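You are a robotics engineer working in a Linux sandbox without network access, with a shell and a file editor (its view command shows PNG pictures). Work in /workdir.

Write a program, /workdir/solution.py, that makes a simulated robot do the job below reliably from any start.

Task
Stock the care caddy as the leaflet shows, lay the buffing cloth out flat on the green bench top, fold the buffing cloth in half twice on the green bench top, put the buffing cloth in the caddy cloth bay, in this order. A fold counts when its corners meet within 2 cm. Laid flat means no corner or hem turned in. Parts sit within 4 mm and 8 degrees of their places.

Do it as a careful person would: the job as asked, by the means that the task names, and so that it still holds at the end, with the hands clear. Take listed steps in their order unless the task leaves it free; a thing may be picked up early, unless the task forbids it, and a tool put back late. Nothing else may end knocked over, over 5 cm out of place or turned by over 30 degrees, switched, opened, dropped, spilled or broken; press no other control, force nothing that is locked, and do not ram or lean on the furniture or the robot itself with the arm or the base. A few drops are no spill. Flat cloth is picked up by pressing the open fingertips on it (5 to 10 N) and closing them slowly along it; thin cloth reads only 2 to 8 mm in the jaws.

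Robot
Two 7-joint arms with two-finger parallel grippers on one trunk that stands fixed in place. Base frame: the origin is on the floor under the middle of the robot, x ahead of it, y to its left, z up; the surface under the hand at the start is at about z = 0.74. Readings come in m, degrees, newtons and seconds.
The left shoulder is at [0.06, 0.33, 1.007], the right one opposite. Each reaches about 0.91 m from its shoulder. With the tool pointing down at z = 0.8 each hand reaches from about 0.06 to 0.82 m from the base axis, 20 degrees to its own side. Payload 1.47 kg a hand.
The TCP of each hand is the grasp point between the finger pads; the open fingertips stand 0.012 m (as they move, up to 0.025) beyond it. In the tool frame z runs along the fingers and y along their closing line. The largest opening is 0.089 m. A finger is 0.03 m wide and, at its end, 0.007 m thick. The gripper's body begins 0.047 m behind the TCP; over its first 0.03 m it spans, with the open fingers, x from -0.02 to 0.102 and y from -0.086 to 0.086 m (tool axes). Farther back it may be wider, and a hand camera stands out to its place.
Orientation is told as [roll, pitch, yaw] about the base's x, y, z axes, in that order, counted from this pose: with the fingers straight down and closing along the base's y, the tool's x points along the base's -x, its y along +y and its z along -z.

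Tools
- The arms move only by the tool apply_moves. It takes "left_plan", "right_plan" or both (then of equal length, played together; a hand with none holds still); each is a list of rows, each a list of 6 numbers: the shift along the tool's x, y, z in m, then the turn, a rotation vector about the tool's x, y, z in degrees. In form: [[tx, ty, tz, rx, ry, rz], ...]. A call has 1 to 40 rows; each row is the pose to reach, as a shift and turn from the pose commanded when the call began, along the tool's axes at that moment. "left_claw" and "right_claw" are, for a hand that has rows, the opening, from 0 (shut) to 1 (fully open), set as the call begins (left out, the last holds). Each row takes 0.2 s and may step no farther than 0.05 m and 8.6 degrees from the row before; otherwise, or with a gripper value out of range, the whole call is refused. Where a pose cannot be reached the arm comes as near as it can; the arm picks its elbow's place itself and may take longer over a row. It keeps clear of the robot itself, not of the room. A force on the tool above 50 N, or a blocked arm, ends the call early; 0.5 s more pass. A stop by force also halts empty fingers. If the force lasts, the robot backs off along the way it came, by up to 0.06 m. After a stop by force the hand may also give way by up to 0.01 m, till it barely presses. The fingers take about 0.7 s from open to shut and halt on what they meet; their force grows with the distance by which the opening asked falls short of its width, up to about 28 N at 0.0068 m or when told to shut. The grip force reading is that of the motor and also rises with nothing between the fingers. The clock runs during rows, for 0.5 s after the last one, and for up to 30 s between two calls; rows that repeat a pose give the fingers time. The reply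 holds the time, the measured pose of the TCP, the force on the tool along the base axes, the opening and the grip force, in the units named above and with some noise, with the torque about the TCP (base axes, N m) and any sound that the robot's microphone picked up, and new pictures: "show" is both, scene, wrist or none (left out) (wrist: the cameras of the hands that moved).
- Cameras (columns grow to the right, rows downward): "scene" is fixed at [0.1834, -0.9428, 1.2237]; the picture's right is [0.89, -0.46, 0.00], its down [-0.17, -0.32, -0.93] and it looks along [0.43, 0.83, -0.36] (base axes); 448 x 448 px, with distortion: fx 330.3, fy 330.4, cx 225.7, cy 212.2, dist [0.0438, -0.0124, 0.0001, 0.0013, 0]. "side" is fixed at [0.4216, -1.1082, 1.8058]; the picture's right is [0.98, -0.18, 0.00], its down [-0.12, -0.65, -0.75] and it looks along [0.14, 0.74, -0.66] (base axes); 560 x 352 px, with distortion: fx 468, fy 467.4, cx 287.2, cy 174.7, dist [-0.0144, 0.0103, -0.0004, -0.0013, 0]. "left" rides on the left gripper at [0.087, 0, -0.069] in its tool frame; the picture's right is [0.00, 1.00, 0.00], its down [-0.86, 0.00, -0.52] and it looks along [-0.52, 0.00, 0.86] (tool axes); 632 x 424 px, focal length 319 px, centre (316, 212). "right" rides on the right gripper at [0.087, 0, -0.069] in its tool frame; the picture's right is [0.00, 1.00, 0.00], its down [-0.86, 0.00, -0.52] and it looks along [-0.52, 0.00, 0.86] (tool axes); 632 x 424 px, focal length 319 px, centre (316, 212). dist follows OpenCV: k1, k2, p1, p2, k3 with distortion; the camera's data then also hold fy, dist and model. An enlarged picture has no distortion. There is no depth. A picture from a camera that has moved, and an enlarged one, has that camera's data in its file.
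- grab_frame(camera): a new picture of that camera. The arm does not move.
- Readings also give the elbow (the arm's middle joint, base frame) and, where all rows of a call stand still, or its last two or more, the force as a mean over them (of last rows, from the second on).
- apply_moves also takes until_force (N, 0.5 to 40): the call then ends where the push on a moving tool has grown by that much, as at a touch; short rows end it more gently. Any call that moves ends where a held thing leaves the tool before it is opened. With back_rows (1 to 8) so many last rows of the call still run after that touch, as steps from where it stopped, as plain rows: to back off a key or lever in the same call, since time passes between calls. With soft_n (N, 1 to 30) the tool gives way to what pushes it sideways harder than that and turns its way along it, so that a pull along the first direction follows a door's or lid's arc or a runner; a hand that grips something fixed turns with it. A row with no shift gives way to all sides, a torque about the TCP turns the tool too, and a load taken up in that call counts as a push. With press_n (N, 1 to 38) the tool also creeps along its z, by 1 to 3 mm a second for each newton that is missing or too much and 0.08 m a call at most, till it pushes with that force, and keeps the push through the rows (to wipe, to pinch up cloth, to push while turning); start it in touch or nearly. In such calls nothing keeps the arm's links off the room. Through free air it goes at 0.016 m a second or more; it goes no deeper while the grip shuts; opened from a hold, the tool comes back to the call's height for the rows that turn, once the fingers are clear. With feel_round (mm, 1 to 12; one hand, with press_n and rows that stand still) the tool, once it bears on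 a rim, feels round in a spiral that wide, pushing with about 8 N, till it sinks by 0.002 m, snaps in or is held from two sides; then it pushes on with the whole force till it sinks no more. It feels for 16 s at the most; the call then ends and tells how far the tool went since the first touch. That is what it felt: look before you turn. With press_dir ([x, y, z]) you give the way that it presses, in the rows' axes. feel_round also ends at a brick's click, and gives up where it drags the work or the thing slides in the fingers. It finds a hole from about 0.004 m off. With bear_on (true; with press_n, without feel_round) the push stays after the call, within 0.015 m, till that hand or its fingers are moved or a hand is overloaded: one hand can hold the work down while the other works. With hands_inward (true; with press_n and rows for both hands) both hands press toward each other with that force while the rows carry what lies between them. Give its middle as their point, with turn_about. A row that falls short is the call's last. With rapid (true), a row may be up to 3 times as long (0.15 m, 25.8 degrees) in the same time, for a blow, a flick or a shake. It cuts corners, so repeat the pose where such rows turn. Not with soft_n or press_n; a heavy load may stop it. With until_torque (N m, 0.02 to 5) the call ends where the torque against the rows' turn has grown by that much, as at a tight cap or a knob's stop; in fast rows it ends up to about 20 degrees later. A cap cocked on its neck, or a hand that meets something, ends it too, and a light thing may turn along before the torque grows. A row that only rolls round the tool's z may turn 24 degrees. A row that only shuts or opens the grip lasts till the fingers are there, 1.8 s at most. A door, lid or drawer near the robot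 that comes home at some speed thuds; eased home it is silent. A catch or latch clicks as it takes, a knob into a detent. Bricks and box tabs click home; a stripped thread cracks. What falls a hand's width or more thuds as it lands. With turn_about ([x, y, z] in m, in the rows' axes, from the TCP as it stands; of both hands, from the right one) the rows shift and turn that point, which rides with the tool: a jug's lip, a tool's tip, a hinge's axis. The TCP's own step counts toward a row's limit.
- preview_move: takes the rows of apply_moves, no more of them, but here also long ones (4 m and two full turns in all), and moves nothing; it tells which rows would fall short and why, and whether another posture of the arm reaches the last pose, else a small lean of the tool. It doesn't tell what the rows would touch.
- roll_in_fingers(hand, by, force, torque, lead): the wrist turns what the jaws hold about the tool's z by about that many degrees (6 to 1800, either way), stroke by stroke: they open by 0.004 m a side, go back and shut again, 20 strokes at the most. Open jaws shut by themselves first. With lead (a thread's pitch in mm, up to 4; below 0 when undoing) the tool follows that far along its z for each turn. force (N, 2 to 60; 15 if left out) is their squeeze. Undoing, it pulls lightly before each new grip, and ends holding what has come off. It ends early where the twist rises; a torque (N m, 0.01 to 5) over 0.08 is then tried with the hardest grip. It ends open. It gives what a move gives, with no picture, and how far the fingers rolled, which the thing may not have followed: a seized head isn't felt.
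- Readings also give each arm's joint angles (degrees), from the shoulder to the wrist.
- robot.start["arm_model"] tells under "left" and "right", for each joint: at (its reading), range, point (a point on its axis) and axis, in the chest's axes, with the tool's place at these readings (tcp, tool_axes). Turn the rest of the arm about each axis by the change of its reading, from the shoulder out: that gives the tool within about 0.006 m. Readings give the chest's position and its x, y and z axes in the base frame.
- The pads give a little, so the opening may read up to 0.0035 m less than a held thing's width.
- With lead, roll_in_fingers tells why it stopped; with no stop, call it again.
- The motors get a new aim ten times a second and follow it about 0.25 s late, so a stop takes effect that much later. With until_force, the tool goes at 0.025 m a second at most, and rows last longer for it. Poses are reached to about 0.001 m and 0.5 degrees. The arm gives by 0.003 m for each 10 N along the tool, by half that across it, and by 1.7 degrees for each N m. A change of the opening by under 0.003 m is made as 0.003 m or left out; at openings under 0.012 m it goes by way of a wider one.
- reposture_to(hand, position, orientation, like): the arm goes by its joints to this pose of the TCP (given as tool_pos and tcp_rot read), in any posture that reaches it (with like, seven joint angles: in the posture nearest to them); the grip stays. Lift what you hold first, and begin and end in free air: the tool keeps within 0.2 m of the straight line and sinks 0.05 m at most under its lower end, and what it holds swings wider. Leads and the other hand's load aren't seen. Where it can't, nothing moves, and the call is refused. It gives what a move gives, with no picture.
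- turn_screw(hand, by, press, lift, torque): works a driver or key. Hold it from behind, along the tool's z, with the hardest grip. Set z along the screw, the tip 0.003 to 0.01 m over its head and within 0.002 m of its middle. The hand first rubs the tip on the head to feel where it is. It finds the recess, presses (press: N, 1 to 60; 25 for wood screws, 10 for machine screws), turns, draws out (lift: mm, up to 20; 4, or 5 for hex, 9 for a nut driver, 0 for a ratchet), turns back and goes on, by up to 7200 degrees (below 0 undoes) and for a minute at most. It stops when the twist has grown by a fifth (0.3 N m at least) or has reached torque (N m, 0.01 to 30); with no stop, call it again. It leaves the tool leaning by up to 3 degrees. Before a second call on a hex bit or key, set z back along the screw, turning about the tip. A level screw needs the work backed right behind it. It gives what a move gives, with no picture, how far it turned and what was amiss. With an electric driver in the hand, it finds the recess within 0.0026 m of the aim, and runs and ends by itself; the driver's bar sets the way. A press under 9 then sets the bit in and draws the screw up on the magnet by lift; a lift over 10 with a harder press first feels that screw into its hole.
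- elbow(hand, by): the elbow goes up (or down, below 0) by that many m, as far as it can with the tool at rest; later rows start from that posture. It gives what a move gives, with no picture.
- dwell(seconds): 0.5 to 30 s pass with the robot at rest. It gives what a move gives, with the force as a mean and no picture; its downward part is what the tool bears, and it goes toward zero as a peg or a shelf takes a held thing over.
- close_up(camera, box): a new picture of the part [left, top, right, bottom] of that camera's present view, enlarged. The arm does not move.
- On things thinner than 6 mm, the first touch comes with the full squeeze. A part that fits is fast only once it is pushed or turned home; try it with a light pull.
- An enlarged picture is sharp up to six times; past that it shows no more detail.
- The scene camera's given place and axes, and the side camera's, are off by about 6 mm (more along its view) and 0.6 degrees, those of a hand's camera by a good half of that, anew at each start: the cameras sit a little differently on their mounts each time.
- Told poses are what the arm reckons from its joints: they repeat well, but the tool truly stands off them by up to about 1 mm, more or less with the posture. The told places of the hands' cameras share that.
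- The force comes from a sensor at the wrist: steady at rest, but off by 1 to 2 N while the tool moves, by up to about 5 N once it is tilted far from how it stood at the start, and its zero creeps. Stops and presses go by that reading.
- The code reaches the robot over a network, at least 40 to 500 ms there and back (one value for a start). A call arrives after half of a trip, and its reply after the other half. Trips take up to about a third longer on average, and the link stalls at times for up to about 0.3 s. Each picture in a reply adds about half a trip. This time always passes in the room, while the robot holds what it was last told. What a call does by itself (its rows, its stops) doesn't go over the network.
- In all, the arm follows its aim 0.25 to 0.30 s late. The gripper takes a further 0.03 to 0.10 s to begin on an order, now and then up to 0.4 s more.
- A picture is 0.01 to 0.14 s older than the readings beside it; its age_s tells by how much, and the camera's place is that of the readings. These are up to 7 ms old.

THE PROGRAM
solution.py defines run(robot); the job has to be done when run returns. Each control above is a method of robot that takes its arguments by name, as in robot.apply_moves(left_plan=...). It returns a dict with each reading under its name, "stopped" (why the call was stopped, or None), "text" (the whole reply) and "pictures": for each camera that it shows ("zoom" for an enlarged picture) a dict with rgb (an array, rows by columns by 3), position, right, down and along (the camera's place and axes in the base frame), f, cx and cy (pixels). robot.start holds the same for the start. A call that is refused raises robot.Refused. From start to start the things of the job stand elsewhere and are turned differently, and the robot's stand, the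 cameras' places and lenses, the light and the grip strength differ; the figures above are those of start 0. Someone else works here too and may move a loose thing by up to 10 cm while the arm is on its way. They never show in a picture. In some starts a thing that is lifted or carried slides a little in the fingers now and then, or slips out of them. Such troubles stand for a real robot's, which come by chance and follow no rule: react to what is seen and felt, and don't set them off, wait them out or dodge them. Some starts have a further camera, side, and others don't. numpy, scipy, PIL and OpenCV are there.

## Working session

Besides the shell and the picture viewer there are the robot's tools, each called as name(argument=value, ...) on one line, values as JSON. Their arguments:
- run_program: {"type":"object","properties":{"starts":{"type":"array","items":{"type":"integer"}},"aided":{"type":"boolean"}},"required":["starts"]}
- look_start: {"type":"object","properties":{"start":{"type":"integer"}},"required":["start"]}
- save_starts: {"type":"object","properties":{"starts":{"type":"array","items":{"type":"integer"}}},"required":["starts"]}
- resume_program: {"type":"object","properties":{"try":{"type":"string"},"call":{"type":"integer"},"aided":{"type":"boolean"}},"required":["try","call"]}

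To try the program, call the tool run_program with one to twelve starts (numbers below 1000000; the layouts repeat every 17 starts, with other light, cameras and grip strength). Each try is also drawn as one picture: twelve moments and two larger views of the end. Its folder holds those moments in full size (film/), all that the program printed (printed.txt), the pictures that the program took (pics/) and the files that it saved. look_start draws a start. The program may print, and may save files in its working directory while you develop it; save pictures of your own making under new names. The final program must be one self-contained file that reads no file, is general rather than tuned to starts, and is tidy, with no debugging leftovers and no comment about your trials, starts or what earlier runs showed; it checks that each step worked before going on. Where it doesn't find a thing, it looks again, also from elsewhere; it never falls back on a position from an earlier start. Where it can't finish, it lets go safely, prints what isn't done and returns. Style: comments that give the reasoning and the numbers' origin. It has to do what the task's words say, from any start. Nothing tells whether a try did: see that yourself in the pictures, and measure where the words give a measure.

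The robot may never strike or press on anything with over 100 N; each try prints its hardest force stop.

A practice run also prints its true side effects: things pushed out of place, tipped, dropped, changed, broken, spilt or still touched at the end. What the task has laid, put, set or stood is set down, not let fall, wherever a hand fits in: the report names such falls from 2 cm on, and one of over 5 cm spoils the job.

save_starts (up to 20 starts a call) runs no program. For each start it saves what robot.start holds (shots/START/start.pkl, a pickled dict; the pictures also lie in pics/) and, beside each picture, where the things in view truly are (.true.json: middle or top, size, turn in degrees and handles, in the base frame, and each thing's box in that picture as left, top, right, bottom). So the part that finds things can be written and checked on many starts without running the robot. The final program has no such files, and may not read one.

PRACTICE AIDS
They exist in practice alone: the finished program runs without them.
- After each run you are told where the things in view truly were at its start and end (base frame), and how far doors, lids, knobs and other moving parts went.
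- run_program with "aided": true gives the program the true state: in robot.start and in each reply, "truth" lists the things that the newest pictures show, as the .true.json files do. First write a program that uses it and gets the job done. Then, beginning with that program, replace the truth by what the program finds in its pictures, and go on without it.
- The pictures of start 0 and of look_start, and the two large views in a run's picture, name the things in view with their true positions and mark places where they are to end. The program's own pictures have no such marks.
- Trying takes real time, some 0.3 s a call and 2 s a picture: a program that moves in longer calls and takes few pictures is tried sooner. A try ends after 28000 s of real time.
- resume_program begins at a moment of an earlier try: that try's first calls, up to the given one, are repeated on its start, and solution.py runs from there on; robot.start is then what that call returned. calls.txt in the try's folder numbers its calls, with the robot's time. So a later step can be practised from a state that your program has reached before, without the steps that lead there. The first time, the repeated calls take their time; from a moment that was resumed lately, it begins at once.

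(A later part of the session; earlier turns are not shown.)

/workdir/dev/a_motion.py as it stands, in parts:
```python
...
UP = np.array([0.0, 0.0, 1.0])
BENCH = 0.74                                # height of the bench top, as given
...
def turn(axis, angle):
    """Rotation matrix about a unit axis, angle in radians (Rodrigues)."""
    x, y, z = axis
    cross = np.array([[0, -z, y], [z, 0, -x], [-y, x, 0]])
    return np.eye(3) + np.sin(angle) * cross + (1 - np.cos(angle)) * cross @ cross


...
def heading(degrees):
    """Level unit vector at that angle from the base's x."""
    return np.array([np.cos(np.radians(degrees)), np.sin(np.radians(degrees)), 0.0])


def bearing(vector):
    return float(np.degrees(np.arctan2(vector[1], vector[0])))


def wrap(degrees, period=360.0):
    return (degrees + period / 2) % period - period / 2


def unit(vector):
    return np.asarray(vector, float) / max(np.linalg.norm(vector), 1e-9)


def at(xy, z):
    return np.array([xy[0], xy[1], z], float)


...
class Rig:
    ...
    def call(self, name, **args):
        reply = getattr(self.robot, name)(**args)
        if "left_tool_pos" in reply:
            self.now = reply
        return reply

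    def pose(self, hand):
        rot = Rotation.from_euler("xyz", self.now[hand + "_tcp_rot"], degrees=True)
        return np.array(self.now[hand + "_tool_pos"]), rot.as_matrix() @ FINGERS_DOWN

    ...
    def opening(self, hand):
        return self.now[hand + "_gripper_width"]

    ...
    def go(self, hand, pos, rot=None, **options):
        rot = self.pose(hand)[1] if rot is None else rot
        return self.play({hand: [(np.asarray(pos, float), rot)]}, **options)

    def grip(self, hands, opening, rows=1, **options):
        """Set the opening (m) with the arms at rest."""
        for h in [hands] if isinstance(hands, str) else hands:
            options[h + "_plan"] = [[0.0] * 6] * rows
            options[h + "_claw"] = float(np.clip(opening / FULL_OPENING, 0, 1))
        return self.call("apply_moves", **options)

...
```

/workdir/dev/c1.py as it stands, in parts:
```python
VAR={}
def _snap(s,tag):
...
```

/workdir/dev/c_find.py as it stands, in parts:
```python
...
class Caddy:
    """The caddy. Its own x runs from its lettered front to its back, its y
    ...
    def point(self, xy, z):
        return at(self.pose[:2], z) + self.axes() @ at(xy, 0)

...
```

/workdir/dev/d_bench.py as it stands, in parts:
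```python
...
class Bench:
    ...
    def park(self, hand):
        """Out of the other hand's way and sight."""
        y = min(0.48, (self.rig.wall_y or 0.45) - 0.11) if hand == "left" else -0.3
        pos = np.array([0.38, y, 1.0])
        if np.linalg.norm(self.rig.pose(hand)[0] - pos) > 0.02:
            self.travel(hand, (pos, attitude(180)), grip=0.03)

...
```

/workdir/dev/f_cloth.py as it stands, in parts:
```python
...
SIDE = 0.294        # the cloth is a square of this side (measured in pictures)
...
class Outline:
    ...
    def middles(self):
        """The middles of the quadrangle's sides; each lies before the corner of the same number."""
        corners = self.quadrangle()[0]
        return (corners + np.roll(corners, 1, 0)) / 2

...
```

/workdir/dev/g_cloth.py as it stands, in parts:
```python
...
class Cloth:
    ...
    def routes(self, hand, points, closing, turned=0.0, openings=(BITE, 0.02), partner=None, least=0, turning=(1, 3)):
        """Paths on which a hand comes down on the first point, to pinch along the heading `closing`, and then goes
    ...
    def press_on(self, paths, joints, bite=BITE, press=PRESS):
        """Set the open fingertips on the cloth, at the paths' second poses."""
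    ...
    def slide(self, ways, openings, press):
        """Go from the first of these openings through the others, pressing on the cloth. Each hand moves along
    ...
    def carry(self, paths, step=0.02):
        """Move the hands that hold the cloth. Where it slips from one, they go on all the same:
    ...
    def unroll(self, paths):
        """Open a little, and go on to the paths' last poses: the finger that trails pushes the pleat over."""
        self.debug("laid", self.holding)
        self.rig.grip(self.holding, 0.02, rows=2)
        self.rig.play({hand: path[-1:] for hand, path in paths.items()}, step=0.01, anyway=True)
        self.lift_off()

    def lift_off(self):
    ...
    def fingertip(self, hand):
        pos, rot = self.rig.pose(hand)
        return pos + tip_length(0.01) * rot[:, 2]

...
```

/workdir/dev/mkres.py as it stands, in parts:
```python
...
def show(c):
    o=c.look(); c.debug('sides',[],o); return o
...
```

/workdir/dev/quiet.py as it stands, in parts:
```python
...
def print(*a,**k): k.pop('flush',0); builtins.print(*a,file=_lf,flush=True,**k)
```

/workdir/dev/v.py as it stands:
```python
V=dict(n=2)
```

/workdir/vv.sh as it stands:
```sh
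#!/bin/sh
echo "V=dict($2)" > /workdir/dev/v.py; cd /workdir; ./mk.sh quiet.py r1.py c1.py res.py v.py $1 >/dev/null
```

View /workdir/v/a.png

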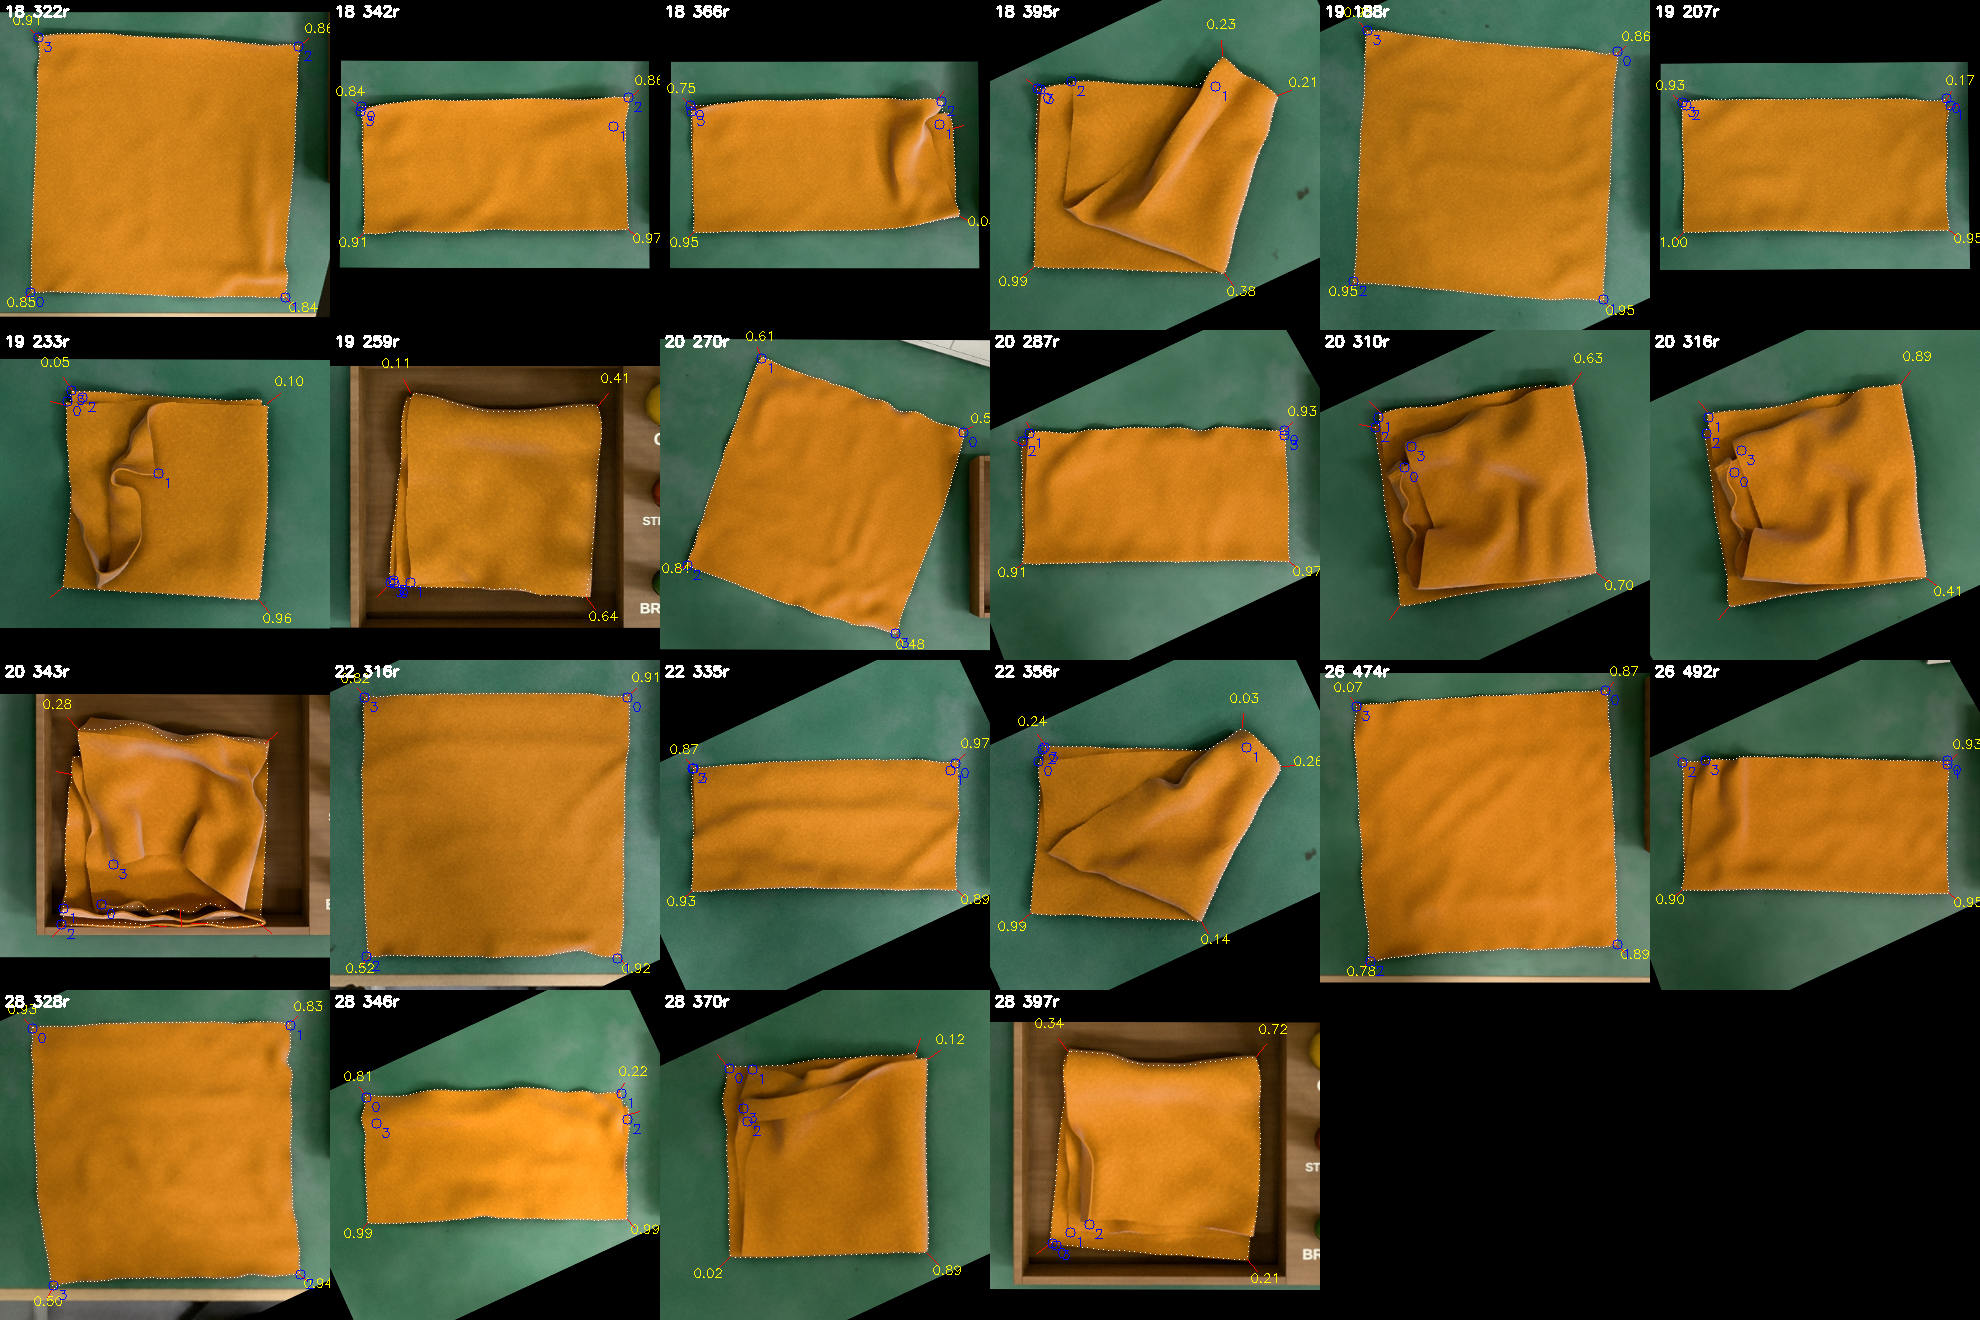

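```bash
cd /workdir && for f in x13 x14 x15 x16 x17 x18 x19 x20 x21 x23 x24; do echo "--- $f"; cut -c1-260 dev/$f.py; done | head -270
```

```text
--- x13
def show(c):
    o=c.look(); c.debug('sides',[],o); return o
def run(robot):
    b=resumed(robot); g=b.rig; c=Cloth(b); c.spot=c.middle
    goal=at((c.near+0.15,c.right+0.24),BENCH)
    for by,span in ((90,0.08),(-170,0.08),(90,0.05)):
        o=show(c); print(by,span)
        try: print(c.slide(o,goal,by,span))
        except Failed: print(traceback.format_exc()); c.set_down()
    show(c)
    print('rt',time.time()-g.t0,time.strftime('%X'))
--- x14
def show(c):
    o=c.look(); c.debug('sides',[],o); return o
WRIST=('shut',)
def run(robot):
    b=resumed(robot); g=b.rig; c=Cloth(b); c.spot=c.middle; c.folds=1
    o=show(c); q=o.quadrangle()[0]; b.park('right'); c.open=1
    along=unit(max((q[i+1]-q[i]+q[i-2]-q[i-1] for i in (0,1)),key=np.linalg.norm)); m=q.mean(0)
    for k,(press,bite) in enumerate(((2,0.045),(3,0.045),(4,0.045),(5,0.045),(7,0.045),(4,0.035),(7,0.035),(3,0.06))):
        p=at(m+along*(0.1-0.028*k)*np.sign(along[1]),BENCH); cl=bearing(along)+90
        plan=c.plan({'left':c.routes('left',[p],cl)})
        c.press_on(*plan,bite=bite,press=press); g.grip('left',0.0,rows=5,press_n=press); print(press,bite); c.debug('shut',['left'])
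        g.grip('left',bite,rows=5,press_n=press); c.lift_off()
    show(c)
    print('rt',time.time()-g.t0,time.strftime('%X'))
--- x15
def folds(c,b,g):
    global SNAP,WRIST
    SNAP=('laid','up'); WRIST=('shut',)
    c.folds=0; o=show(c); c.fold(o); o=show(c); print(c.neat(o,1)); c.fold(o); o=show(c); print(c.neat(o,2))
    c.put_away(o); o=show(c); print(c.neat(o,2),c.in_bay(o))
def shake(c,b,g):
    o=show(c); a,bb,wh=c.pairs(o)[0]; way=heading(180)
    plan=c.lay_plan(o,(a,bb),0,way,0.27,True); c.press_on(*plan); c.shut(); P=plan[0]
    c.carry({h:[P[h][2],(at((c.near+0.14,P[h][3][0][1]),P[h][3][0][2]+0.01),P[h][2][1])] for h in HANDS},step=0.03)
    _snap(c,'hang'); g.call('dwell',seconds=3); _snap(c,'dwell')
    for A in (0.02,0.04,0.06):
        r=g.play({h:[(g.pose(h)[0]+k*A*way,g.pose(h)[1]) for k in (1,-1,1,-1,1,-1,0)] for h in HANDS},step=0.15,rapid=True); print(r['stopped'],[g.opening(h) for h in HANDS])
        _snap(c,'sh%d'%(A*100)); g.call('dwell',seconds=2); _snap(c,'after')
    c.stretch_and_lay({h:[P[h][0],P[h][1],g.pose(h)]+P[h][3:] for h in HANDS},way,True); show(c)
--- x16
def folds(c,b,g):
    global SNAP,WRIST
    SNAP=('laid','up','carried'); WRIST=('shut',)
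    c.folds=1; c.spine=heading(210); o=show(c); c.fold(o); o=show(c); print(c.neat(o,2))
    if c.folds==2: c.put_away(o); o=show(c); print(c.neat(o,2),c.in_bay(o))
def wipe(c,b,g):
    global WRIST
    WRIST=('pressed','op'); o=show(c); q=o.quadrangle()[0]; far=sorted(sorted(q,key=lambda p:-p[0])[:2],key=lambda p:-p[1]); al=unit(far[0]-far[1]); w=bearing(al)-90
    S={h:(p-0.055*heading(w)-s*0.04*al,w) for h,p,s in zip(HANDS,far,(1,-1))}
    c.wipe(S,c.wipe_plan(S)); show(c)
--- x17
def wr(c,tag,hands=HANDS,box=(156,150,476,424)):
    g=c.rig
    for h in hands:
        p=g.call('close_up',camera=h,box=list(box))['pictures']['zoom']; pickle.dump(dict(pic=p),open(f'w{g.n:03d}_{tag}_{h[0]}.pkl','wb'))
    t=g.truth['buffing cloth']; print(tag,np.round(np.array(t['own_corners'])*1e3).astype(int).tolist(),[g.opening(h) for h in HANDS],[np.round(c.fingertip(h)*1e3).tolist() for h in HANDS])
def folds(c,b,g):
    def lay_fold(paths,way,target):
        P=paths
        c.carry({h:[P[h][2]] for h in P}); wr(c,'a'); _snap(c,'a')
        c.carry({h:[P[h][3]] for h in P}); wr(c,'top'); _snap(c,'top')
        for s in (0.3,0.5,0.75,1):
            c.carry({h:[between(P[h][3],P[h][4],s,0)[:2]] for h in P}); wr(c,f's{s}'); _snap(c,'s')
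        c.carry({h:[P[h][5]] for h in P}); wr(c,'end'); _snap(c,'end')
        c.spot=target; c.let_go({hand: 0.012 * way for hand in paths}, opening=0.032)
    c.lay_fold=lay_fold; c.PRESS=10
    _p=c.press_on; c.press_on=lambda *a,**k:_p(*a,**{**k,'press':12})
    _s=c.shut; c.shut=lambda **k:_s(**{**k,'press':12})
    c.folds=1; c.spine=heading(210); o=show(c); c.fold(o); o=show(c); print(c.neat(o,2))
--- x18
def wr(c,tag,hands=HANDS,box=(106,100,526,424),snap=True):
    g=c.rig
    for h in hands:
        p=g.call('close_up',camera=h,box=list(box))['pictures']['zoom']; pickle.dump(dict(pic=p),open(f'w{g.n:03d}_{tag}_{h[0]}.pkl','wb'))
    t=g.truth['buffing cloth']; print(tag,np.round(np.array(t['own_corners'])*1e3).astype(int).tolist(),[g.opening(h) for h in hands],[np.round(c.fingertip(h)*1e3).tolist() for h in hands])
    if snap: _snap(c,tag)
def scoop(c,out,bite,press):
    g=c.rig; n=int(np.ceil(bite/0.012)); ops=np.linspace(bite,0,n+1)
    for a,op in zip(ops,ops[1:]):
        g.play({h:[(g.pose(h)[0]-(a-op)/2*out,g.pose(h)[1])] for h in c.holding},grip=op,hold=1,press_n=press,anyway=True)
    g.grip(c.holding,0.0,rows=2,press_n=press)
def folds(c,b,g):
    c.folds=1; o=show(c); q=o.quadrangle()[0]; m=(q+np.roll(q,1,0))/2; b.park('right')
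    ends=sorted(max((m[0::2],m[1::2]),key=lambda e:np.linalg.norm(e[0]-e[1])),key=lambda p:-p[1]); w=unit(ends[1]-ends[0]); B=0.035; bite=B+0.008
    p=at(ends[0]+(B-bite/2)*w,BENCH); s=at(ends[0]+B*w,BENCH); e=at(ends[1]-B*w,BENCH)
    pts=[p,s+0.004*UP,s+0.35*(e-s)+0.08*UP,s+0.65*(e-s)+0.08*UP,e+0.012*UP]
    plan=c.plan({'left':c.routes('left',pts,bearing(w))}); c.press_on(*plan,bite=bite,press=5); P=plan[0]['left']
    scoop(c,-w,bite,5); wr(c,'shut',['left'])
    for i in (3,4,5): c.carry({'left':[P[i]]}); wr(c,f'c{i}',['left'])
    pos,rot=g.pose('left'); g.go('left',pos+0.0*w,grip=0.02,hold=2); wr(c,'open',['left'])
    g.go('left',pos+0.055*w-0.004*UP,step=0.01); wr(c,'on',['left']); c.lift_off()
    c.folds=2; c.spot=(ends[1]-0.07*w); o=show(c); print(c.neat(o,2))
--- x19
def wr(c,tag,hands=HANDS,box=(106,100,526,424),snap=True):
    g=c.rig
    for h in hands:
        p=g.call('close_up',camera=h,box=list(box))['pictures']['zoom']; pickle.dump(dict(pic=p),open(f'w{g.n:03d}_{tag}_{h[0]}.pkl','wb'))
    t=g.truth['buffing cloth']; print(tag,np.round(np.array(t['own_corners'])*1e3).astype(int).tolist(),[g.opening(h) for h in hands],[np.round(c.fingertip(h)*1e3,1).tolist() for h in hands],[g.now[h+'_wrist_force'] for h in hands])
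    if snap: _snap(c,tag)
def straddle(inner,out,rot,op,rise):
    th=np.arcsin(rise/(op+0.007)); R=turn(unit(np.cross(UP,out)),th)@rot; y=R[:,1]*np.sign(R[:,1]@out)
    return inner+op/2*y-tip_length(op)*R[:,2],R
def scoop(c,h,s,out,rot,bite,press,rise):
    g=c.rig; P=straddle(s+rise*UP,out,rot,bite,rise)
    g.go(h,P[0]+0.004*UP,P[1],step=0.02); g.go(h,*P,step=0.005,until_force=3); g.grip(h,bite,rows=4,press_n=press); c.holding=[h]
    dz=g.pose(h)[0][2]-P[0][2]; print('dz',dz,P[1][:,2]); wr(c,'p',[h],snap=False)
    for op in np.linspace(bite,0.008,4)[1:]:
        g.play({h:[straddle(s+(rise+dz)*UP,out,rot,op,rise)]},grip=op,hold=1,press_n=press,anyway=True); wr(c,'s',[h],snap=False)
    g.grip(c.holding,0.0,rows=3,press_n=press)
def away(c,b,g,face=30,B=0.035,rise=0.005):
    c.folds=2; c.spot=np.array([0.554,0.062,BENCH]); o=show(c); q=o.quadrangle()[0]; m=(q+np.roll(q,1,0))/2; b.park('right')
    i=np.argmax((m-o.centre)@heading(face)); out=unit(np.cross(q[i]-q[i-1],UP)); bite=B+0.008
    p=at(m[i]-(B-bite/2)*out,BENCH); s=at(m[i]-B*out,BENCH); T=b.caddy.point(Caddy.BAY,Caddy.BAY_FLOOR); L=SIDE/2-B
    for way,h in itertools.product((0,180),HANDS[::-1]):
        w=heading(way); e=T+(SIDE/4-B)*w
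        pts=[p,at(s-0.06*out,0.90),at(e-(L+0.01)*w,0.90),e-(L+0.005)*w+(L+0.01)*UP,e-0.05*w+0.06*UP,e+0.012*UP]
        plan=c.plan({h:c.routes(h,pts,bearing(out),wrap(way-bearing(out)))})
        if plan: break
    print(way,h); P=plan[0][h]; b.travel(h,P[0],grip=bite); g.swing_elbow(h,plan[1][h]); g.go(h,P[1][0]+0.02*UP,P[1][1])
    scoop(c,h,s,out,P[1][1],bite,5,rise); wr(c,'shut',[h])
    for i in range(2,7): c.carry({h:[P[i]]}); wr(c,f'c{i}',[h]*(i in (2,6)))
    opened=0.008
    for op in (0.02,0.035):
        g.go(h,g.pose(h)[0]+(op-opened)/2*w,grip=op,hold=1,press_n=4,anyway=True); opened=op; wr(c,'op',[h],snap=False)
    c.lift_off(); c.spot=T; o=show(c); print(c.neat(o,2),c.in_bay(o))
--- x20
def wr(c,tag,hands=HANDS,box=(106,100,526,424),snap=True):
    g=c.rig
    for h in hands:
        p=g.call('close_up',camera=h,box=list(box))['pictures']['zoom']; pickle.dump(dict(pic=p),open(f'w{g.n:03d}_{tag}_{h[0]}.pkl','wb'))
    t=g.truth['buffing cloth']; print(tag,np.round(np.array(t['own_corners'])*1e3).astype(int).tolist(),[g.opening(h) for h in hands],[np.round(c.fingertip(h)*1e3,1).tolist() for h in hands],[g.now[h+'_wrist_force'] for h in hands])
    if snap: _snap(c,tag)
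def away(c,b,g,face=120,bite=0.075,press=10):
    c.folds=2; c.spot=np.array([0.554,0.062,BENCH]); o=show(c); q=o.quadrangle()[0]; m=(q+np.roll(q,1,0))/2; b.park('right')
    i=np.argmax((m-o.centre)@heading(face)); out=unit(np.cross(q[i]-q[i-1],UP))
    p=at(q.mean(0),BENCH); T=b.caddy.point(Caddy.BAY,Caddy.BAY_FLOOR)
    for way,h in itertools.product((180,90),HANDS[::-1]):
        pts=[p,at(p,0.85),at(T,0.85),T+0.04*UP,T+0.008*UP]
        plan=c.plan({h:c.routes(h,pts,bearing(out),wrap(way-bearing(out)))})
        if plan: break
    print(way,h); P=plan[0][h]; b.travel(h,P[0],grip=bite); g.swing_elbow(h,plan[1][h]); g.go(h,P[1][0]+0.02*UP,P[1][1])
    g.go(h,P[1][0]-0.003*UP,step=0.005,until_force=4); g.grip(h,bite,rows=4,press_n=press); c.holding=[h]; wr(c,'p',[h],snap=False)
    for op in (0.055,0.035,0.018,0): g.grip(h,op,rows=3,press_n=press); wr(c,'s',[h],snap=False)
    for i in range(2,6): c.carry({h:[P[i]]}); wr(c,f'c{i}',[h]*(i in (2,5)))
    g.grip(h,0,rows=4,press_n=6)
    for op in (0.03,0.05,0.07,0.085):
        g.grip(h,op,rows=3,press_n=6); wr(c,'op',[h],snap=False)
    c.lift_off(); c.spot=T; o=show(c); print(c.neat(o,2),c.in_bay(o))
--- x21
def wr(c,tag,hands=HANDS,box=(106,100,526,424),snap=True):
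    g=c.rig
    for h in hands:
        p=g.call('close_up',camera=h,box=list(box))['pictures']['zoom']; pickle.dump(dict(pic=p),open(f'w{g.n:03d}_{tag}_{h[0]}.pkl','wb'))
    t=g.truth['buffing cloth']; print(tag,np.round(np.array(t['own_corners'])*1e3).astype(int).tolist(),[g.opening(h) for h in hands],[np.round(c.fingertip(h)*1e3).tolist() for h in hands])
    if snap: _snap(c,tag)
SNAP=()
def away(c,b,g):
    face,taken,flip,press,gap=[V.get(k,d) for k,d in dict(face=120,taken=0.04,flip=1,press=5,gap=0.008).items()]; print(V)
    c.folds=2; c.spot=np.array(V.get('spot',[0.554,0.062,BENCH])); o=show(c); q=o.quadrangle()[0]; m=(q+np.roll(q,1,0))/2; b.park('right')
    i=np.argmax((m-o.centre)@heading(face)); out=unit(np.cross(q[i]-q[i-1],UP)); bite=taken+gap
    s=at(m[i]-taken*out,BENCH); p=s+bite/2*out; T=b.caddy.point(Caddy.BAY,Caddy.BAY_FLOOR); L=SIDE/2-taken
    for way,h in itertools.product(np.degrees(b.caddy.pose[2])+np.array((270,180,0) if flip else (180,0,270)),HANDS[::-1]):
        w=heading(way); e=T+(SIDE/4-taken)*w
        pts=[p,at(s-0.02*out,BENCH+0.06),at(s-0.05*out,BENCH+L+0.055),at(e-(L+0.03)*w,BENCH+L+0.055),e-0.03*w+0.035*UP,e+0.012*UP,e+0.03*w]
        plan=c.plan({h:c.routes(h,pts,bearing(out),wrap(way-bearing(out)+180*flip))})
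        if plan: break
    print(way,h); P=plan[0][h]; c.press_on(*plan,bite=bite,press=press)
    ops=np.linspace(bite,0,int(bite/0.012)+1); k=len(ops)//2
    c.slide({h:-out},ops[:k+1],press); c.slide({h:-out},ops[k:],press); g.grip(h,0,rows=4,press_n=press); wr(c,'shut',[h],snap=False)
    for i in range(2,7):
        c.carry({h:[P[i]]})
        if i in (3,6): wr(c,f'c{i}',[h],snap=False)
    g.grip(h,0,rows=5,press_n=5); c.slide({h:w},np.linspace(0.01,bite,5),5); wr(c,'on',[h],snap=False)
    c.lift_off(); c.spot=T; o=show(c); print(c.neat(o,2),c.in_bay(o))
--- x23
SNAP=V.get('snap',()); WRIST=V.get('wrist',()); VAR.update(V)
def wr(c,tag,hands=HANDS,box=(166,160,466,360),snap=False):
    g=c.rig
    for h in hands:
        p=g.call('close_up',camera=h,box=list(box))['pictures']['zoom']; pickle.dump(dict(pic=p),open(f'w{g.n:03d}_{tag}_{h[0]}.pkl','wb'))
    t=g.truth['buffing cloth']; print(tag,np.round(np.array(t['own_corners'])*1e3).astype(int).tolist(),[g.opening(h) for h in hands],[np.round(c.fingertip(h)*1e3).tolist() for h in hands])
    if snap: _snap(c,tag)
def fold2(c,b,g):
    c.folds=1; o=show(c); (taken,bite),press=V.get("take2",(0.035,0.043)),V.get('press',5); print(V)
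    q=o.quadrangle()[0]; m=(q+np.roll(q,1,0))/2
    hem,target=sorted(max(m[0::2],m[1::2],key=lambda e:np.linalg.norm(e[0]-e[1])),key=lambda p:p[1]); way=unit(target-hem)
    start,end=at(hem+taken*way,BENCH),at(target-taken*way,BENCH); rise=0.357*np.linalg.norm(end-start)*UP
    pts=[start-bite/2*way,start+0.35*(end-start)+rise,start+0.65*(end-start)+rise,end+0.012*UP,end+(taken+0.02)*way+0.008*UP]
    h,plan=c.one_hand(lambda hand:c.routes(hand,pts,bearing(way))); P=plan[0][h]
    P[1]=(P[1][0],turn(np.cross(way,UP),np.radians(V.get('tilt',0)))@P[1][1])
    c.press_on(*plan,bite=bite,press=press); wr(c,'p',[h])
    c.slide({h:way},np.linspace(bite,0,5),press); g.grip(h,0,rows=4,press_n=press); wr(c,'shut',[h])
    for how in V.get('clear',('re','re','twist','lean')):
        if g.opening(h)<0.0075: break
        pos,rot=g.pose(h); tip=c.fingertip(h)
        R={'re':rot,'twist':turn(UP,0.35)@rot,'lean':turn(np.cross(way,UP),-0.35)@rot}[how]
        g.grip(h,0.018,rows=3,press_n=2); g.go(h,tip-tip_length(0.01)*R[:,2]+0.002*UP*(how=='lean'),R,anyway=True); g.grip(h,0,rows=5,**({} if how=='lean' else {'press_n':press})); wr(c,how,[h])
    c.carry({h:P[2:3]}); wr(c,'c',[h]); c.carry({h:P[3:-1]}); c.unroll(plan[0]); c.folds=2; c.spot=(hem+3*target)/4; show(c)
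def under(pivot,way,rot,op,lean):
    R=turn(np.cross(way,UP),np.radians(lean))@rot; y=R[:,1]*np.sign(R[:,1]@way)
    return pivot+(op/2+0.007)*y-tip_length(op)*R[:,2],R
def scoop(c,h,plan,way,bite,press):
    g=c.rig; P=plan[0][h]; rot=P[1][1]; P[1]=(P[1][0],turn(np.cross(way,UP),np.radians(V.get('tilt',2)))@rot)
    c.press_on(*plan,bite=bite,press=press); least=V.get('least',0.016)
    c.slide({h:way},np.linspace(bite,least,4),press); wr(c,'s',[h])
    op=V.get('op',0.03); anchor=at(c.fingertip(h)+least/2*way,BENCH+0.0005)
    g.play({h:[under(anchor-(op+0.007)*way,way,rot,op,8)]},grip=op,hold=1,anyway=True)
    g.play({h:[under(anchor-(op+0.007)*way,way,rot,op,V.get('lean',35)),under(anchor-V.get('short',0.018)*way,way,rot,op,V.get('lean',35))]},step=0.006,anyway=True); wr(c,'under',[h],snap=True)
    g.grip(h,0,rows=4); wr(c,'shut',[h])
def away(c,b,g):
    taken=V.get('taken',0.04); bite=taken+0.008; print(V)
    c.folds=2; o=show(c); q=o.quadrangle()[0]; m=(q+np.roll(q,1,0))/2
    i=np.argmax((m-o.centre)@heading(270)); out=unit(np.cross(q[i]-q[i-1],UP))
    s=at(m[i]-taken*out,BENCH); p=s+bite/2*out; T=b.caddy.point(Caddy.BAY,Caddy.BAY_FLOOR); held=V.get('held',0.03); L=SIDE/2-held
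    way=np.degrees(b.caddy.pose[2])+V.get('way',270); w=heading(way); e=T+(SIDE/4-held+0.005)*w
    pts=[p,at(s-0.02*out,BENCH+0.06),at(s-0.07*out,BENCH+L+0.065),at(e-(L+0.005)*w,BENCH+L+0.065),e-L*w+(L+0.015)*UP,e-0.035*w+0.05*UP,e+0.014*UP,e+0.02*w+0.014*UP]
    h,plan=c.one_hand(lambda h:c.routes(h,pts,bearing(out),wrap(way-bearing(out)))); P=plan[0][h]
    scoop(c,h,plan,-out,bite,V.get('press',5))
    for i in range(2,8):
        c.carry({h:[P[i]]})
        if i in (3,7): wr(c,f'c{i}',[h]*(i==7),snap=i==3)
    c.unroll(plan[0]); c.spot=T; o=show(c); print(c.neat(o,2),c.in_bay(o))
def iron(c,b,g):
    c.folds=2; o=show(c); print(V)
    for side,inset in V.get('strokes',((0.03,0.022),(-0.03,0.022))):
        q=o.quadrangle()[0]; m=(q+np.roll(q,1,0))/2; i=np.argmax((m-o.centre)@heading(270)); out=unit(np.cross(q[i]-q[i-1],UP))
        p=at(m[i]-inset*out+(side,0,0),Caddy.BAY_FLOOR); ops=(0.013,0.033,0.052,0.068,0.08,FULL_OPENING)
        h,plan=c.one_hand(lambda h:c.routes(h,[p,p-0.038*out],bearing(out),openings=(ops[0],ops[-1])))
        paths={h:[(pos,turn(np.cross(-out,UP),np.radians(V.get('tilt',0.7)))@rot) for pos,rot in plan[0][h]]}
        c.press_on(paths,plan[1],bite=ops[0],press=V.get('press',5)); c.slide({h:-out},ops,V.get('press',5)); wr(c,'w',[h],box=(106,100,526,380)); c.lift_off(); o=show(c)
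--- x24
exec_=None
def away2(c,b,g):
    taken=V.get('taken',0.04); bite=taken+0.008; print(V); side=V.get('side',180)
    c.folds=2; o=show(c); q=o.quadrangle()[0]; m=(q+np.roll(q,1,0))/2
    if side%90: m=q
    i=np.argmax((m-o.centre)@heading(side)); out=unit(np.cross(q[i]-q[i-1],UP)) if side%90==0 else unit(q[i]-q[i-2])
    half=SIDE/4*(1.414 if side%90 else 1); edge=m[i]+V.get('along',0)*np.cross(UP,out)
    s=at(edge-taken*out,BENCH); p=s+bite/2*out; T=b.caddy.point(Caddy.BAY,Caddy.BAY_FLOOR); held=V.get('held',0.03); L=2*half-held
    way=np.degrees(b.caddy.pose[2])+side; w=heading(way); e=T+(half-held+0.005)*w+V.get('along',0)*np.cross(UP,w)
    pts=[p,at(s-0.02*out,BENCH+0.06),at(s-0.07*out,BENCH+L+0.065),at(e-(L+0.005)*w,BENCH+L+0.065),e-L*w+(L+0.015)*UP,e-0.035*w+0.05*UP,e+0.014*UP,e+V.get('on',0.02)*w+0.014*UP]
    h,plan=c.one_hand(lambda h:c.routes(h,pts,bearing(out),wrap(way-bearing(out)))); P=plan[0][h]
    if V.get('plain'):
        press=V.get('press',5); P[1]=(P[1][0],turn(np.cross(-out,UP),np.radians(2))@P[1][1])
        c.press_on(*plan,bite=bite,press=press); c.slide({h:-out},np.linspace(bite,0,5),press); g.grip(h,0,rows=4,press_n=press); wr(c,'shut',[h])
    else: scoop(c,h,plan,-out,bite,V.get('press',5))
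    for i in range(2,8):
        c.carry({h:[P[i]]})
        if i in (3,7): wr(c,f'c{i}',[h]*(i==7),snap=i==3)
    c.unroll(plan[0]); c.spot=T; o=show(c); print(c.neat(o,2),c.in_bay(o))
def tries(c,b,g):
    c.folds=1; o=show(c); print(V)
    q=o.quadrangle()[0]; m=(q+np.roll(q,1,0))/2
    ends=sorted(max(m[0::2],m[1::2],key=lambda e:np.linalg.norm(e[0]-e[1])),key=lambda p:p[1])
    for k,(end,along,taken,skew,tilt) in enumerate(V['tries']):
        hem,target=ends[end],ends[1-end]; w0=unit(target-hem); way=heading(bearing(w0)+skew); bite=taken+0.008+0.015*abs(np.tan(np.radians(skew))); press=5
        start=at(hem+along*np.cross(UP,w0)+taken*way,BENCH)
        h,plan=c.one_hand(lambda hand:c.routes(hand,[start-bite/2*way,start+0.03*UP],bearing(way)) if hand==HANDS[1-end] else []); P=plan[0][h]
        P[1]=(P[1][0],turn(np.cross(way,UP),np.radians(tilt))@P[1][1])
        c.press_on(*plan,bite=bite,press=press)
        c.slide({h:way},np.linspace(bite,0,5),press); g.grip(h,0,rows=4,press_n=press); w1=g.opening(h)
        g.go(h,g.pose(h)[0]+0.012*UP+0.005*way,step=0.006,anyway=True); w2=g.opening(h)
        p=g.call('close_up',camera=h,box=[166,160,466,360])['pictures']['zoom']; pickle.dump(dict(pic=p),open(f'w{g.n:03d}_{k}_{w1*1e3:.1f}_{w2*1e3:.1f}.pkl','wb'))
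        g.go(h,g.pose(h)[0]-0.012*UP-0.005*way,step=0.006,anyway=True)
        c.slide({h:-way},np.linspace(0.012,bite+0.012,4),3); c.lift_off()
        print((end,along,taken,skew,tilt),w1,w2)
    show(c)
```

```bash
cd /workdir && for d in runs/0{49,5,6}*; do echo "$d: $(grep -v -e '!' $d/log.txt | grep -o -e "^{.*}" -e ' w[0-9.]*$' -e 'apart [0-9]*' -e '^[a-z0-9]* [0-9:]*$' | tr '\n' ' ' | cut -c1-220)"; done
```

```text
runs/049_start2: away 02:40:03 
runs/050_start2: away 02:43:18 {'taken': 0.022, 'press': 8} 
runs/051_start2: away 02:44:53 {'taken': 0.065, 'press': 10} 
runs/052_start2: away 02:47:16 {'taken': 0.06, 'press': 10, 'flip': 0} 
runs/053_start2: away 02:49:13 {'taken': 0.072, 'press': 10, 'flip': 0, 'gap': -0.012} 
runs/054_start2: rest 02:59:13  w2.9  w2.9  w9.6  w9.6 
runs/055_start2: rest 03:03:45  w9.2  w8.4 
runs/056_start2: two 03:06:40 apart 7  w10.0  w10.0 apart 39  w7.9  w7.2 apart 26 
runs/057_start2: two 03:09:29 apart 7  w10.8  w10.8 apart 223  w7.9 
runs/058_start2: fold2 03:14:06 {} 
runs/059_start2: fold2 03:14:53 apart 7 {}  w9.2 apart 193 
runs/060_start2: fold2 03:16:48 apart 7 {'take2': (0.028, 0.036), 'tilt': 2}  w4.0 apart 9 
runs/061_start2: away 03:21:29 {} apart 9  w3.2 apart 21 
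runs/062_start2: iron 03:26:23 apart 21 {'strokes': ((0.03, 0.03), (-0.03, 0.03))} apart 15 apart 16 
runs/063_start2: away 03:28:09 {'lean': 48, 'least': 0.02, 'op': 0.035, 'short': 0.012, 'taken': 0.045} apart 9  w2.4 apart 32 
runs/064_start2: away2 03:35:02 {'side': 180} apart 9  w3.6 apart 12 
runs/065_start2: away2 03:37:50 {'side': 225, 'plain': 1, 'taken': 0.042, 'held': 0.035, 'on': 0.01} apart 9  w4.8 apart 24 
runs/066_start2: away2 03:40:43 {'side': 180, 'plain': 1, 'taken': 0.03, 'held': 0.025} apart 9 
runs/067_start2: tries 03:41:14 apart 7 {'tries': [(0, 0.045, 0.028, 30, 2), (0, -0.045, 0.028, -30, 2), (0, 0, 0.022, 0, 2), (1, 0.045, 0.035, 30, 2), (1, -0.045, 0.045, 0, 2), (1, 0, 0.022, 30, 2)]} apart 22 
runs/068_start5: rest 03:56:30 apart   w2.8  w2.8 apart 6  w8.0  w7.1  w7.1 apart 14  w3.2  w2.8 apart 47 
runs/069_start5: away 04:02:29 {'taken3': 0.04, 'how': 'lean'} apart 14  w15.6  w29.7  w10.3  w10.8 apart 168 
```

```bash
cd /workdir && cat > dev/x27.py <<'EOF'
SNAP=V.get('snap',()); WRIST=V.get('wrist',()); VAR.update(V)
def wr(c,tag,h,box=(106,100,526,380)):
    g=c.rig; p=g.call('close_up',camera=h,box=list(box))['pictures']['zoom']; pickle.dump(dict(pic=p),open(f'w{g.n:03d}_{tag}.pkl','wb'))
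def tc(c): return np.round(np.array(c.rig.truth['buffing cloth']['own_corners'])*1e3).astype(int).tolist()
def tries(c,b,g):
    c.folds=1; o=show(c); print(V); m=o.middles(); b.park('right'); h='left'
    ends=sorted(max(m[0::2],m[1::2],key=lambda e:np.linalg.norm(e[0]-e[1])),key=lambda p:p[1])
    for k,(end,along,taken,bite,tilt,press) in enumerate(V['tries']):
        hem,target=ends[end],ends[1-end]; way=unit(target-hem)
        start=at(hem+along*np.cross(UP,way)+taken*way,BENCH)
        plan=c.plan({h:c.routes(h,[start-bite/2*way,start+0.03*UP],bearing(way),openings=(bite,0.02))}); P=plan[0][h]
        P[1]=(P[1][0],turn(np.cross(way,UP),np.radians(tilt))@P[1][1])
        c.press_on(*plan,bite=bite,press=press); ops=np.linspace(bite,0,int(bite/0.011)+2)
        c.slide({h:way},ops,press); g.grip(h,0,rows=4,press_n=press); w1=g.opening(h)
        d=0.04*UP+0.012*way; g.go(h,g.pose(h)[0]+d,step=0.01,anyway=True); w2=g.opening(h)
        wr(c,f'{k}_{w1*1e3:.1f}_{w2*1e3:.1f}',h); _snap(c,'up'); print((end,along,taken,bite,tilt,press),w1,w2,tc(c))
        g.go(h,g.pose(h)[0]-d,step=0.01,anyway=True)
        c.slide({h:-way},np.linspace(0.012,min(bite+0.005,0.089),5),3); c.lift_off()
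    show(c)
EOF
python3 dev/mkres.py 054/2@211=tries && ./vv.sh x27.py "tries=[(0,0,0.07,0.078,2,8),(1,0,0.055,0.063,3,8),(0,0,0.19,0.085,0,10)]"
```

```text
[(349.7, 'tries')]
```

resume_program(try="054_start2", call=211, aided=true)

```text
start 2: the program ran to its end; ended at 453 s after 83 calls; force stops 0; side effects: none; picture: runs/084_start2/film.png
truly, at the start (base frame, m): guitar polish bottle middle [0.354, -0.129, 0.796], turned 0.0 degrees; lemon oil bottle middle [0.486, 0.029, 0.789], turned -49.0 degrees; fret paste tin middle [0.429, -0.204, 0.753], turned -172.0 degrees; string cleaner stick middle [0.405, -0.314, 0.78], turned -56.0 degrees; fret eraser middle [0.359, 0.0, 0.754], turned -66.0 degrees; dusting brush middle [0.546, 0.051, 0.79], turned -124.0 degrees; buffing cloth middle [0.515, 0.221, 0.758], its own corners [[0.478, 0.229, 0.741], [0.504, 0.122, 0.741], [0.451, 0.195, 0.745], [0.596, 0.329, 0.741]], 23% lying open; green bench top top [0.727, 0.035, 0.74], turned 90.0 degrees; caddy cloth bay top [0.582, -0.136, 0.746], turned 90.0 degrees; care caddy middle [0.582, -0.202, 0.757], turned -90.0 degrees
truly, at the end (base frame, m): guitar polish bottle middle [0.648, -0.329, 0.804], turned 0.0 degrees; lemon oil bottle middle [0.648, -0.261, 0.797], turned 10.0 degrees; fret paste tin middle [0.581, -0.33, 0.775], turned -13.0 degrees; string cleaner stick middle [0.586, -0.261, 0.788], turned 34.0 degrees; fret eraser middle [0.516, -0.329, 0.774], turned -90.0 degrees; dusting brush middle [0.523, -0.26, 0.798], turned -84.0 degrees; buffing cloth middle [0.587, 0.21, 0.746], its own corners [[0.661, 0.088, 0.743], [0.655, 0.079, 0.743], [0.639, 0.308, 0.769], [0.652, 0.29, 0.753]], 41% lying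 open; green bench top top [0.727, 0.035, 0.74], turned 90.0 degrees; caddy cloth bay top [0.582, -0.136, 0.746], turned 90.0 degrees
```

```bash
cd /workdir && S=480x320 python3 dev/rows.py 084
```

```text
084 #4 t=352 LOOK folds=1 open=0.51 whole=True sides [149, 293, 149, 297] stray 8 mid [593, 165] truth [[665, 19, 745], [664, 15, 742], [660, 310, 742], [662, 310, 749]] 0.51 0.752 apart 7
{'tries': [(0, 0, 0.07, 0.078, 2, 8), (1, 0, 0.055, 0.063, 3, 8), (0, 0, 0.19, 0.085, 0, 10)]}
(0, 0, 0.07, 0.078, 2, 8) 0.006 0.006 [[642, 66, 783], [641, 75, 764], [662, 312, 742], [664, 313, 750]]
(1, 0, 0.055, 0.063, 3, 8) 0.01 0.004 [[662, 50, 741], [651, 49, 741], [646, 273, 783], [658, 270, 790]]
(0, 0, 0.19, 0.085, 0, 10) 0.0043 0.004 [[658, 174, 742], [651, 159, 746], [635, 309, 769], [649, 292, 753]]
#83 t=452 LOOK folds=1 open=0.40 whole=True sides [141, 236, 147, 245] stray 13 mid [585, 204] truth [[661, 88, 743], [655, 79, 743], [639, 308, 769], [652, 290, 753]] 0.41 0.769 apart 27
```

View /workdir/v/a.png

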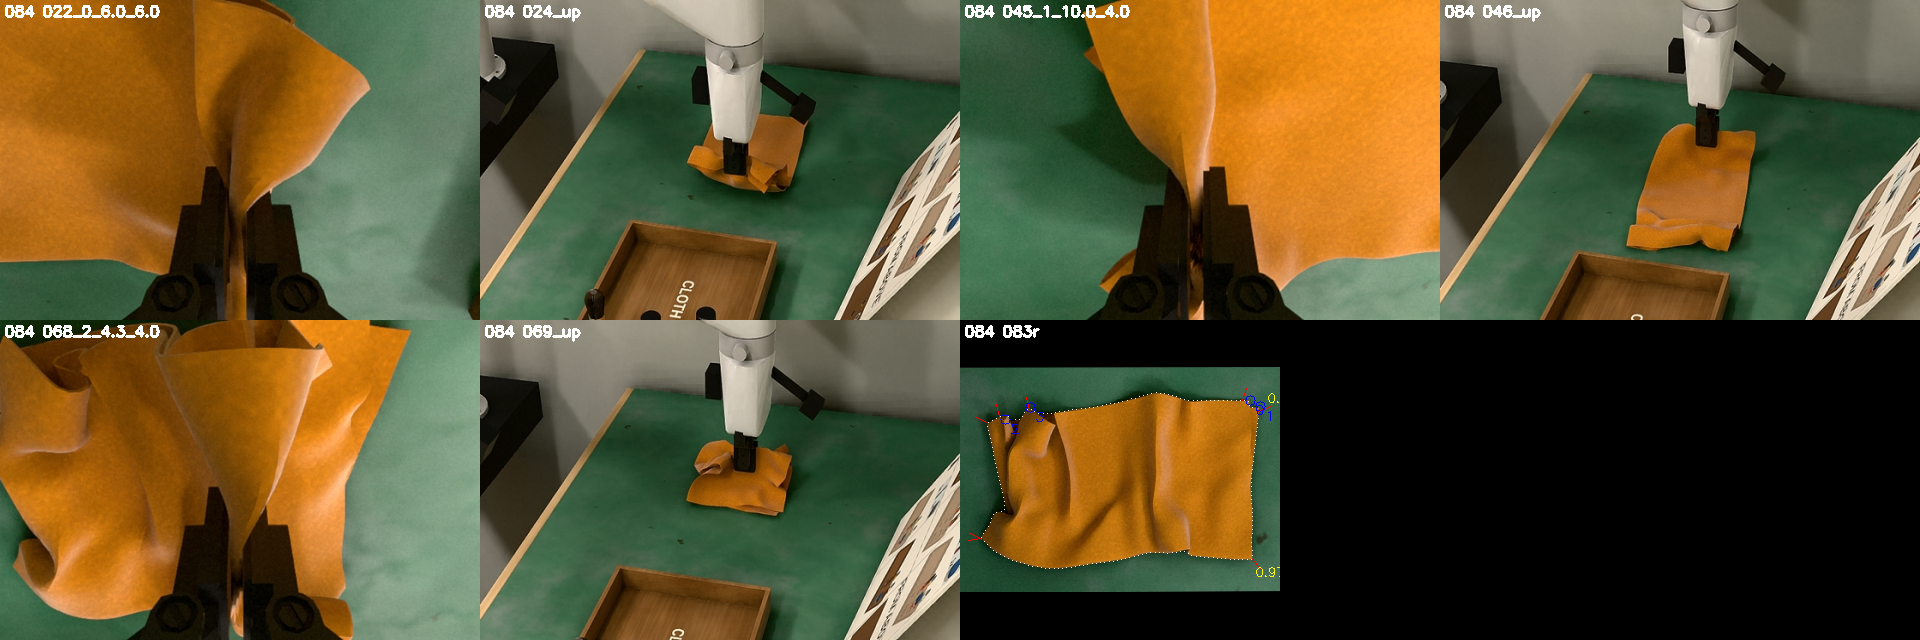

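```bash
cd /workdir && cat >> dev/x27.py <<'EOF'
def step(c,h,P,at=()):
    for i,p in enumerate(P):
        c.carry({h:[p]})
        if i in at: _snap(c,f'c{i}'); print(i,tc(c),np.round(c.fingertip(h)*1e3).tolist(),c.rig.opening(h))
def mid2(c,b,g):
    c.folds=1; o=show(c); print(V); m=o.middles(); b.park('right'); h='left'; bite=V.get('bite',0.085); press=V.get('press',10)
    ends=sorted(max(m[0::2],m[1::2],key=lambda e:np.linalg.norm(e[0]-e[1])),key=lambda p:p[1]); w0=unit(ends[1]-ends[0])
    p=at((ends[0]+ends[1])/2,BENCH)+V.get('along',0)*np.cross(w0,UP); l=SIDE/2-bite/2; cad=b.caddy
    if V.get('comb'):
        way=heading(np.degrees(cad.pose[2])+90); rim=at(cad.point(Caddy.BAY,0)+(Caddy.BAY_HALF+0.006)*way,Caddy.TOP); comb=rim+(l-0.015)*UP; end=at(rim+(l+0.04)*way,BENCH)
        pts=[p,p+(l+0.06)*UP,at(rim-0.05*way,BENCH+l+0.06),comb-0.05*way,comb+0.04*way,rim+(l+0.003)*(0.8*way+0.6*UP),end-0.015*way+0.05*UP,end+0.014*UP,end+0.045*way+0.016*UP]
    else:
        way=w0; end=p+(SIDE/4-bite/2+V.get('shift',0))*way
        pts=[p,p+0.1*UP,end+(l+0.03)*(UP-way),end-0.04*way+0.032*UP,end+0.014*UP,end+0.045*way+0.016*UP]
    plan=c.plan({h:c.routes(h,pts,bearing(w0),wrap(bearing(way)-bearing(w0)),openings=(bite,0.02))}); P=plan[0][h]
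    c.press_on(*plan,bite=bite,press=press); ops=np.linspace(bite,0,V.get('n',9))
    c.slide({h:0*way},ops,press); g.grip(h,0,rows=4,press_n=press); wr(c,'shut_%.1f'%(g.opening(h)*1e3),h)
    step(c,h,P[2:-1],V.get('at',(0,1,2,3))); c.unroll(plan[0]); c.folds=2; c.spot=end-0.03*way; show(c)
EOF
python3 dev/mkres.py 054/2@211=mid2 && ./vv.sh x27.py "comb=0"
```

```text
[(349.7, 'mid2')]
```

resume_program(try="054_start2", call=211, aided=true)

```text
start 2: the program ran to its end; ended at 400 s after 40 calls; force stops 0; side effects: none; picture: runs/085_start2/film.png
truly, at the start (base frame, m): guitar polish bottle middle [0.354, -0.129, 0.796], turned 0.0 degrees; lemon oil bottle middle [0.486, 0.029, 0.789], turned -49.0 degrees; fret paste tin middle [0.429, -0.204, 0.753], turned -172.0 degrees; string cleaner stick middle [0.405, -0.314, 0.78], turned -56.0 degrees; fret eraser middle [0.359, 0.0, 0.754], turned -66.0 degrees; dusting brush middle [0.546, 0.051, 0.79], turned -124.0 degrees; buffing cloth middle [0.515, 0.221, 0.758], its own corners [[0.478, 0.229, 0.741], [0.504, 0.122, 0.741], [0.451, 0.195, 0.745], [0.596, 0.329, 0.741]], 23% lying open; green bench top top [0.727, 0.035, 0.74], turned 90.0 degrees; caddy cloth bay top [0.582, -0.136, 0.746], turned 90.0 degrees; care caddy middle [0.582, -0.202, 0.757], turned -90.0 degrees
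truly, at the end (base frame, m): guitar polish bottle middle [0.648, -0.329, 0.804], turned 0.0 degrees; lemon oil bottle middle [0.648, -0.261, 0.797], turned 10.0 degrees; fret paste tin middle [0.581, -0.33, 0.775], turned -13.0 degrees; string cleaner stick middle [0.586, -0.261, 0.788], turned 34.0 degrees; fret eraser middle [0.516, -0.329, 0.774], turned -90.0 degrees; dusting brush middle [0.523, -0.26, 0.798], turned -84.0 degrees; buffing cloth middle [0.594, 0.185, 0.746], its own corners [[0.677, 0.12, 0.741], [0.664, 0.102, 0.742], [0.649, 0.118, 0.741], [0.627, 0.164, 0.741]], 28% lying open; green bench top top [0.727, 0.035, 0.74], turned 90.0 degrees; caddy cloth bay top [0.582, -0.136, 0.746], turned 90.0 degrees
```

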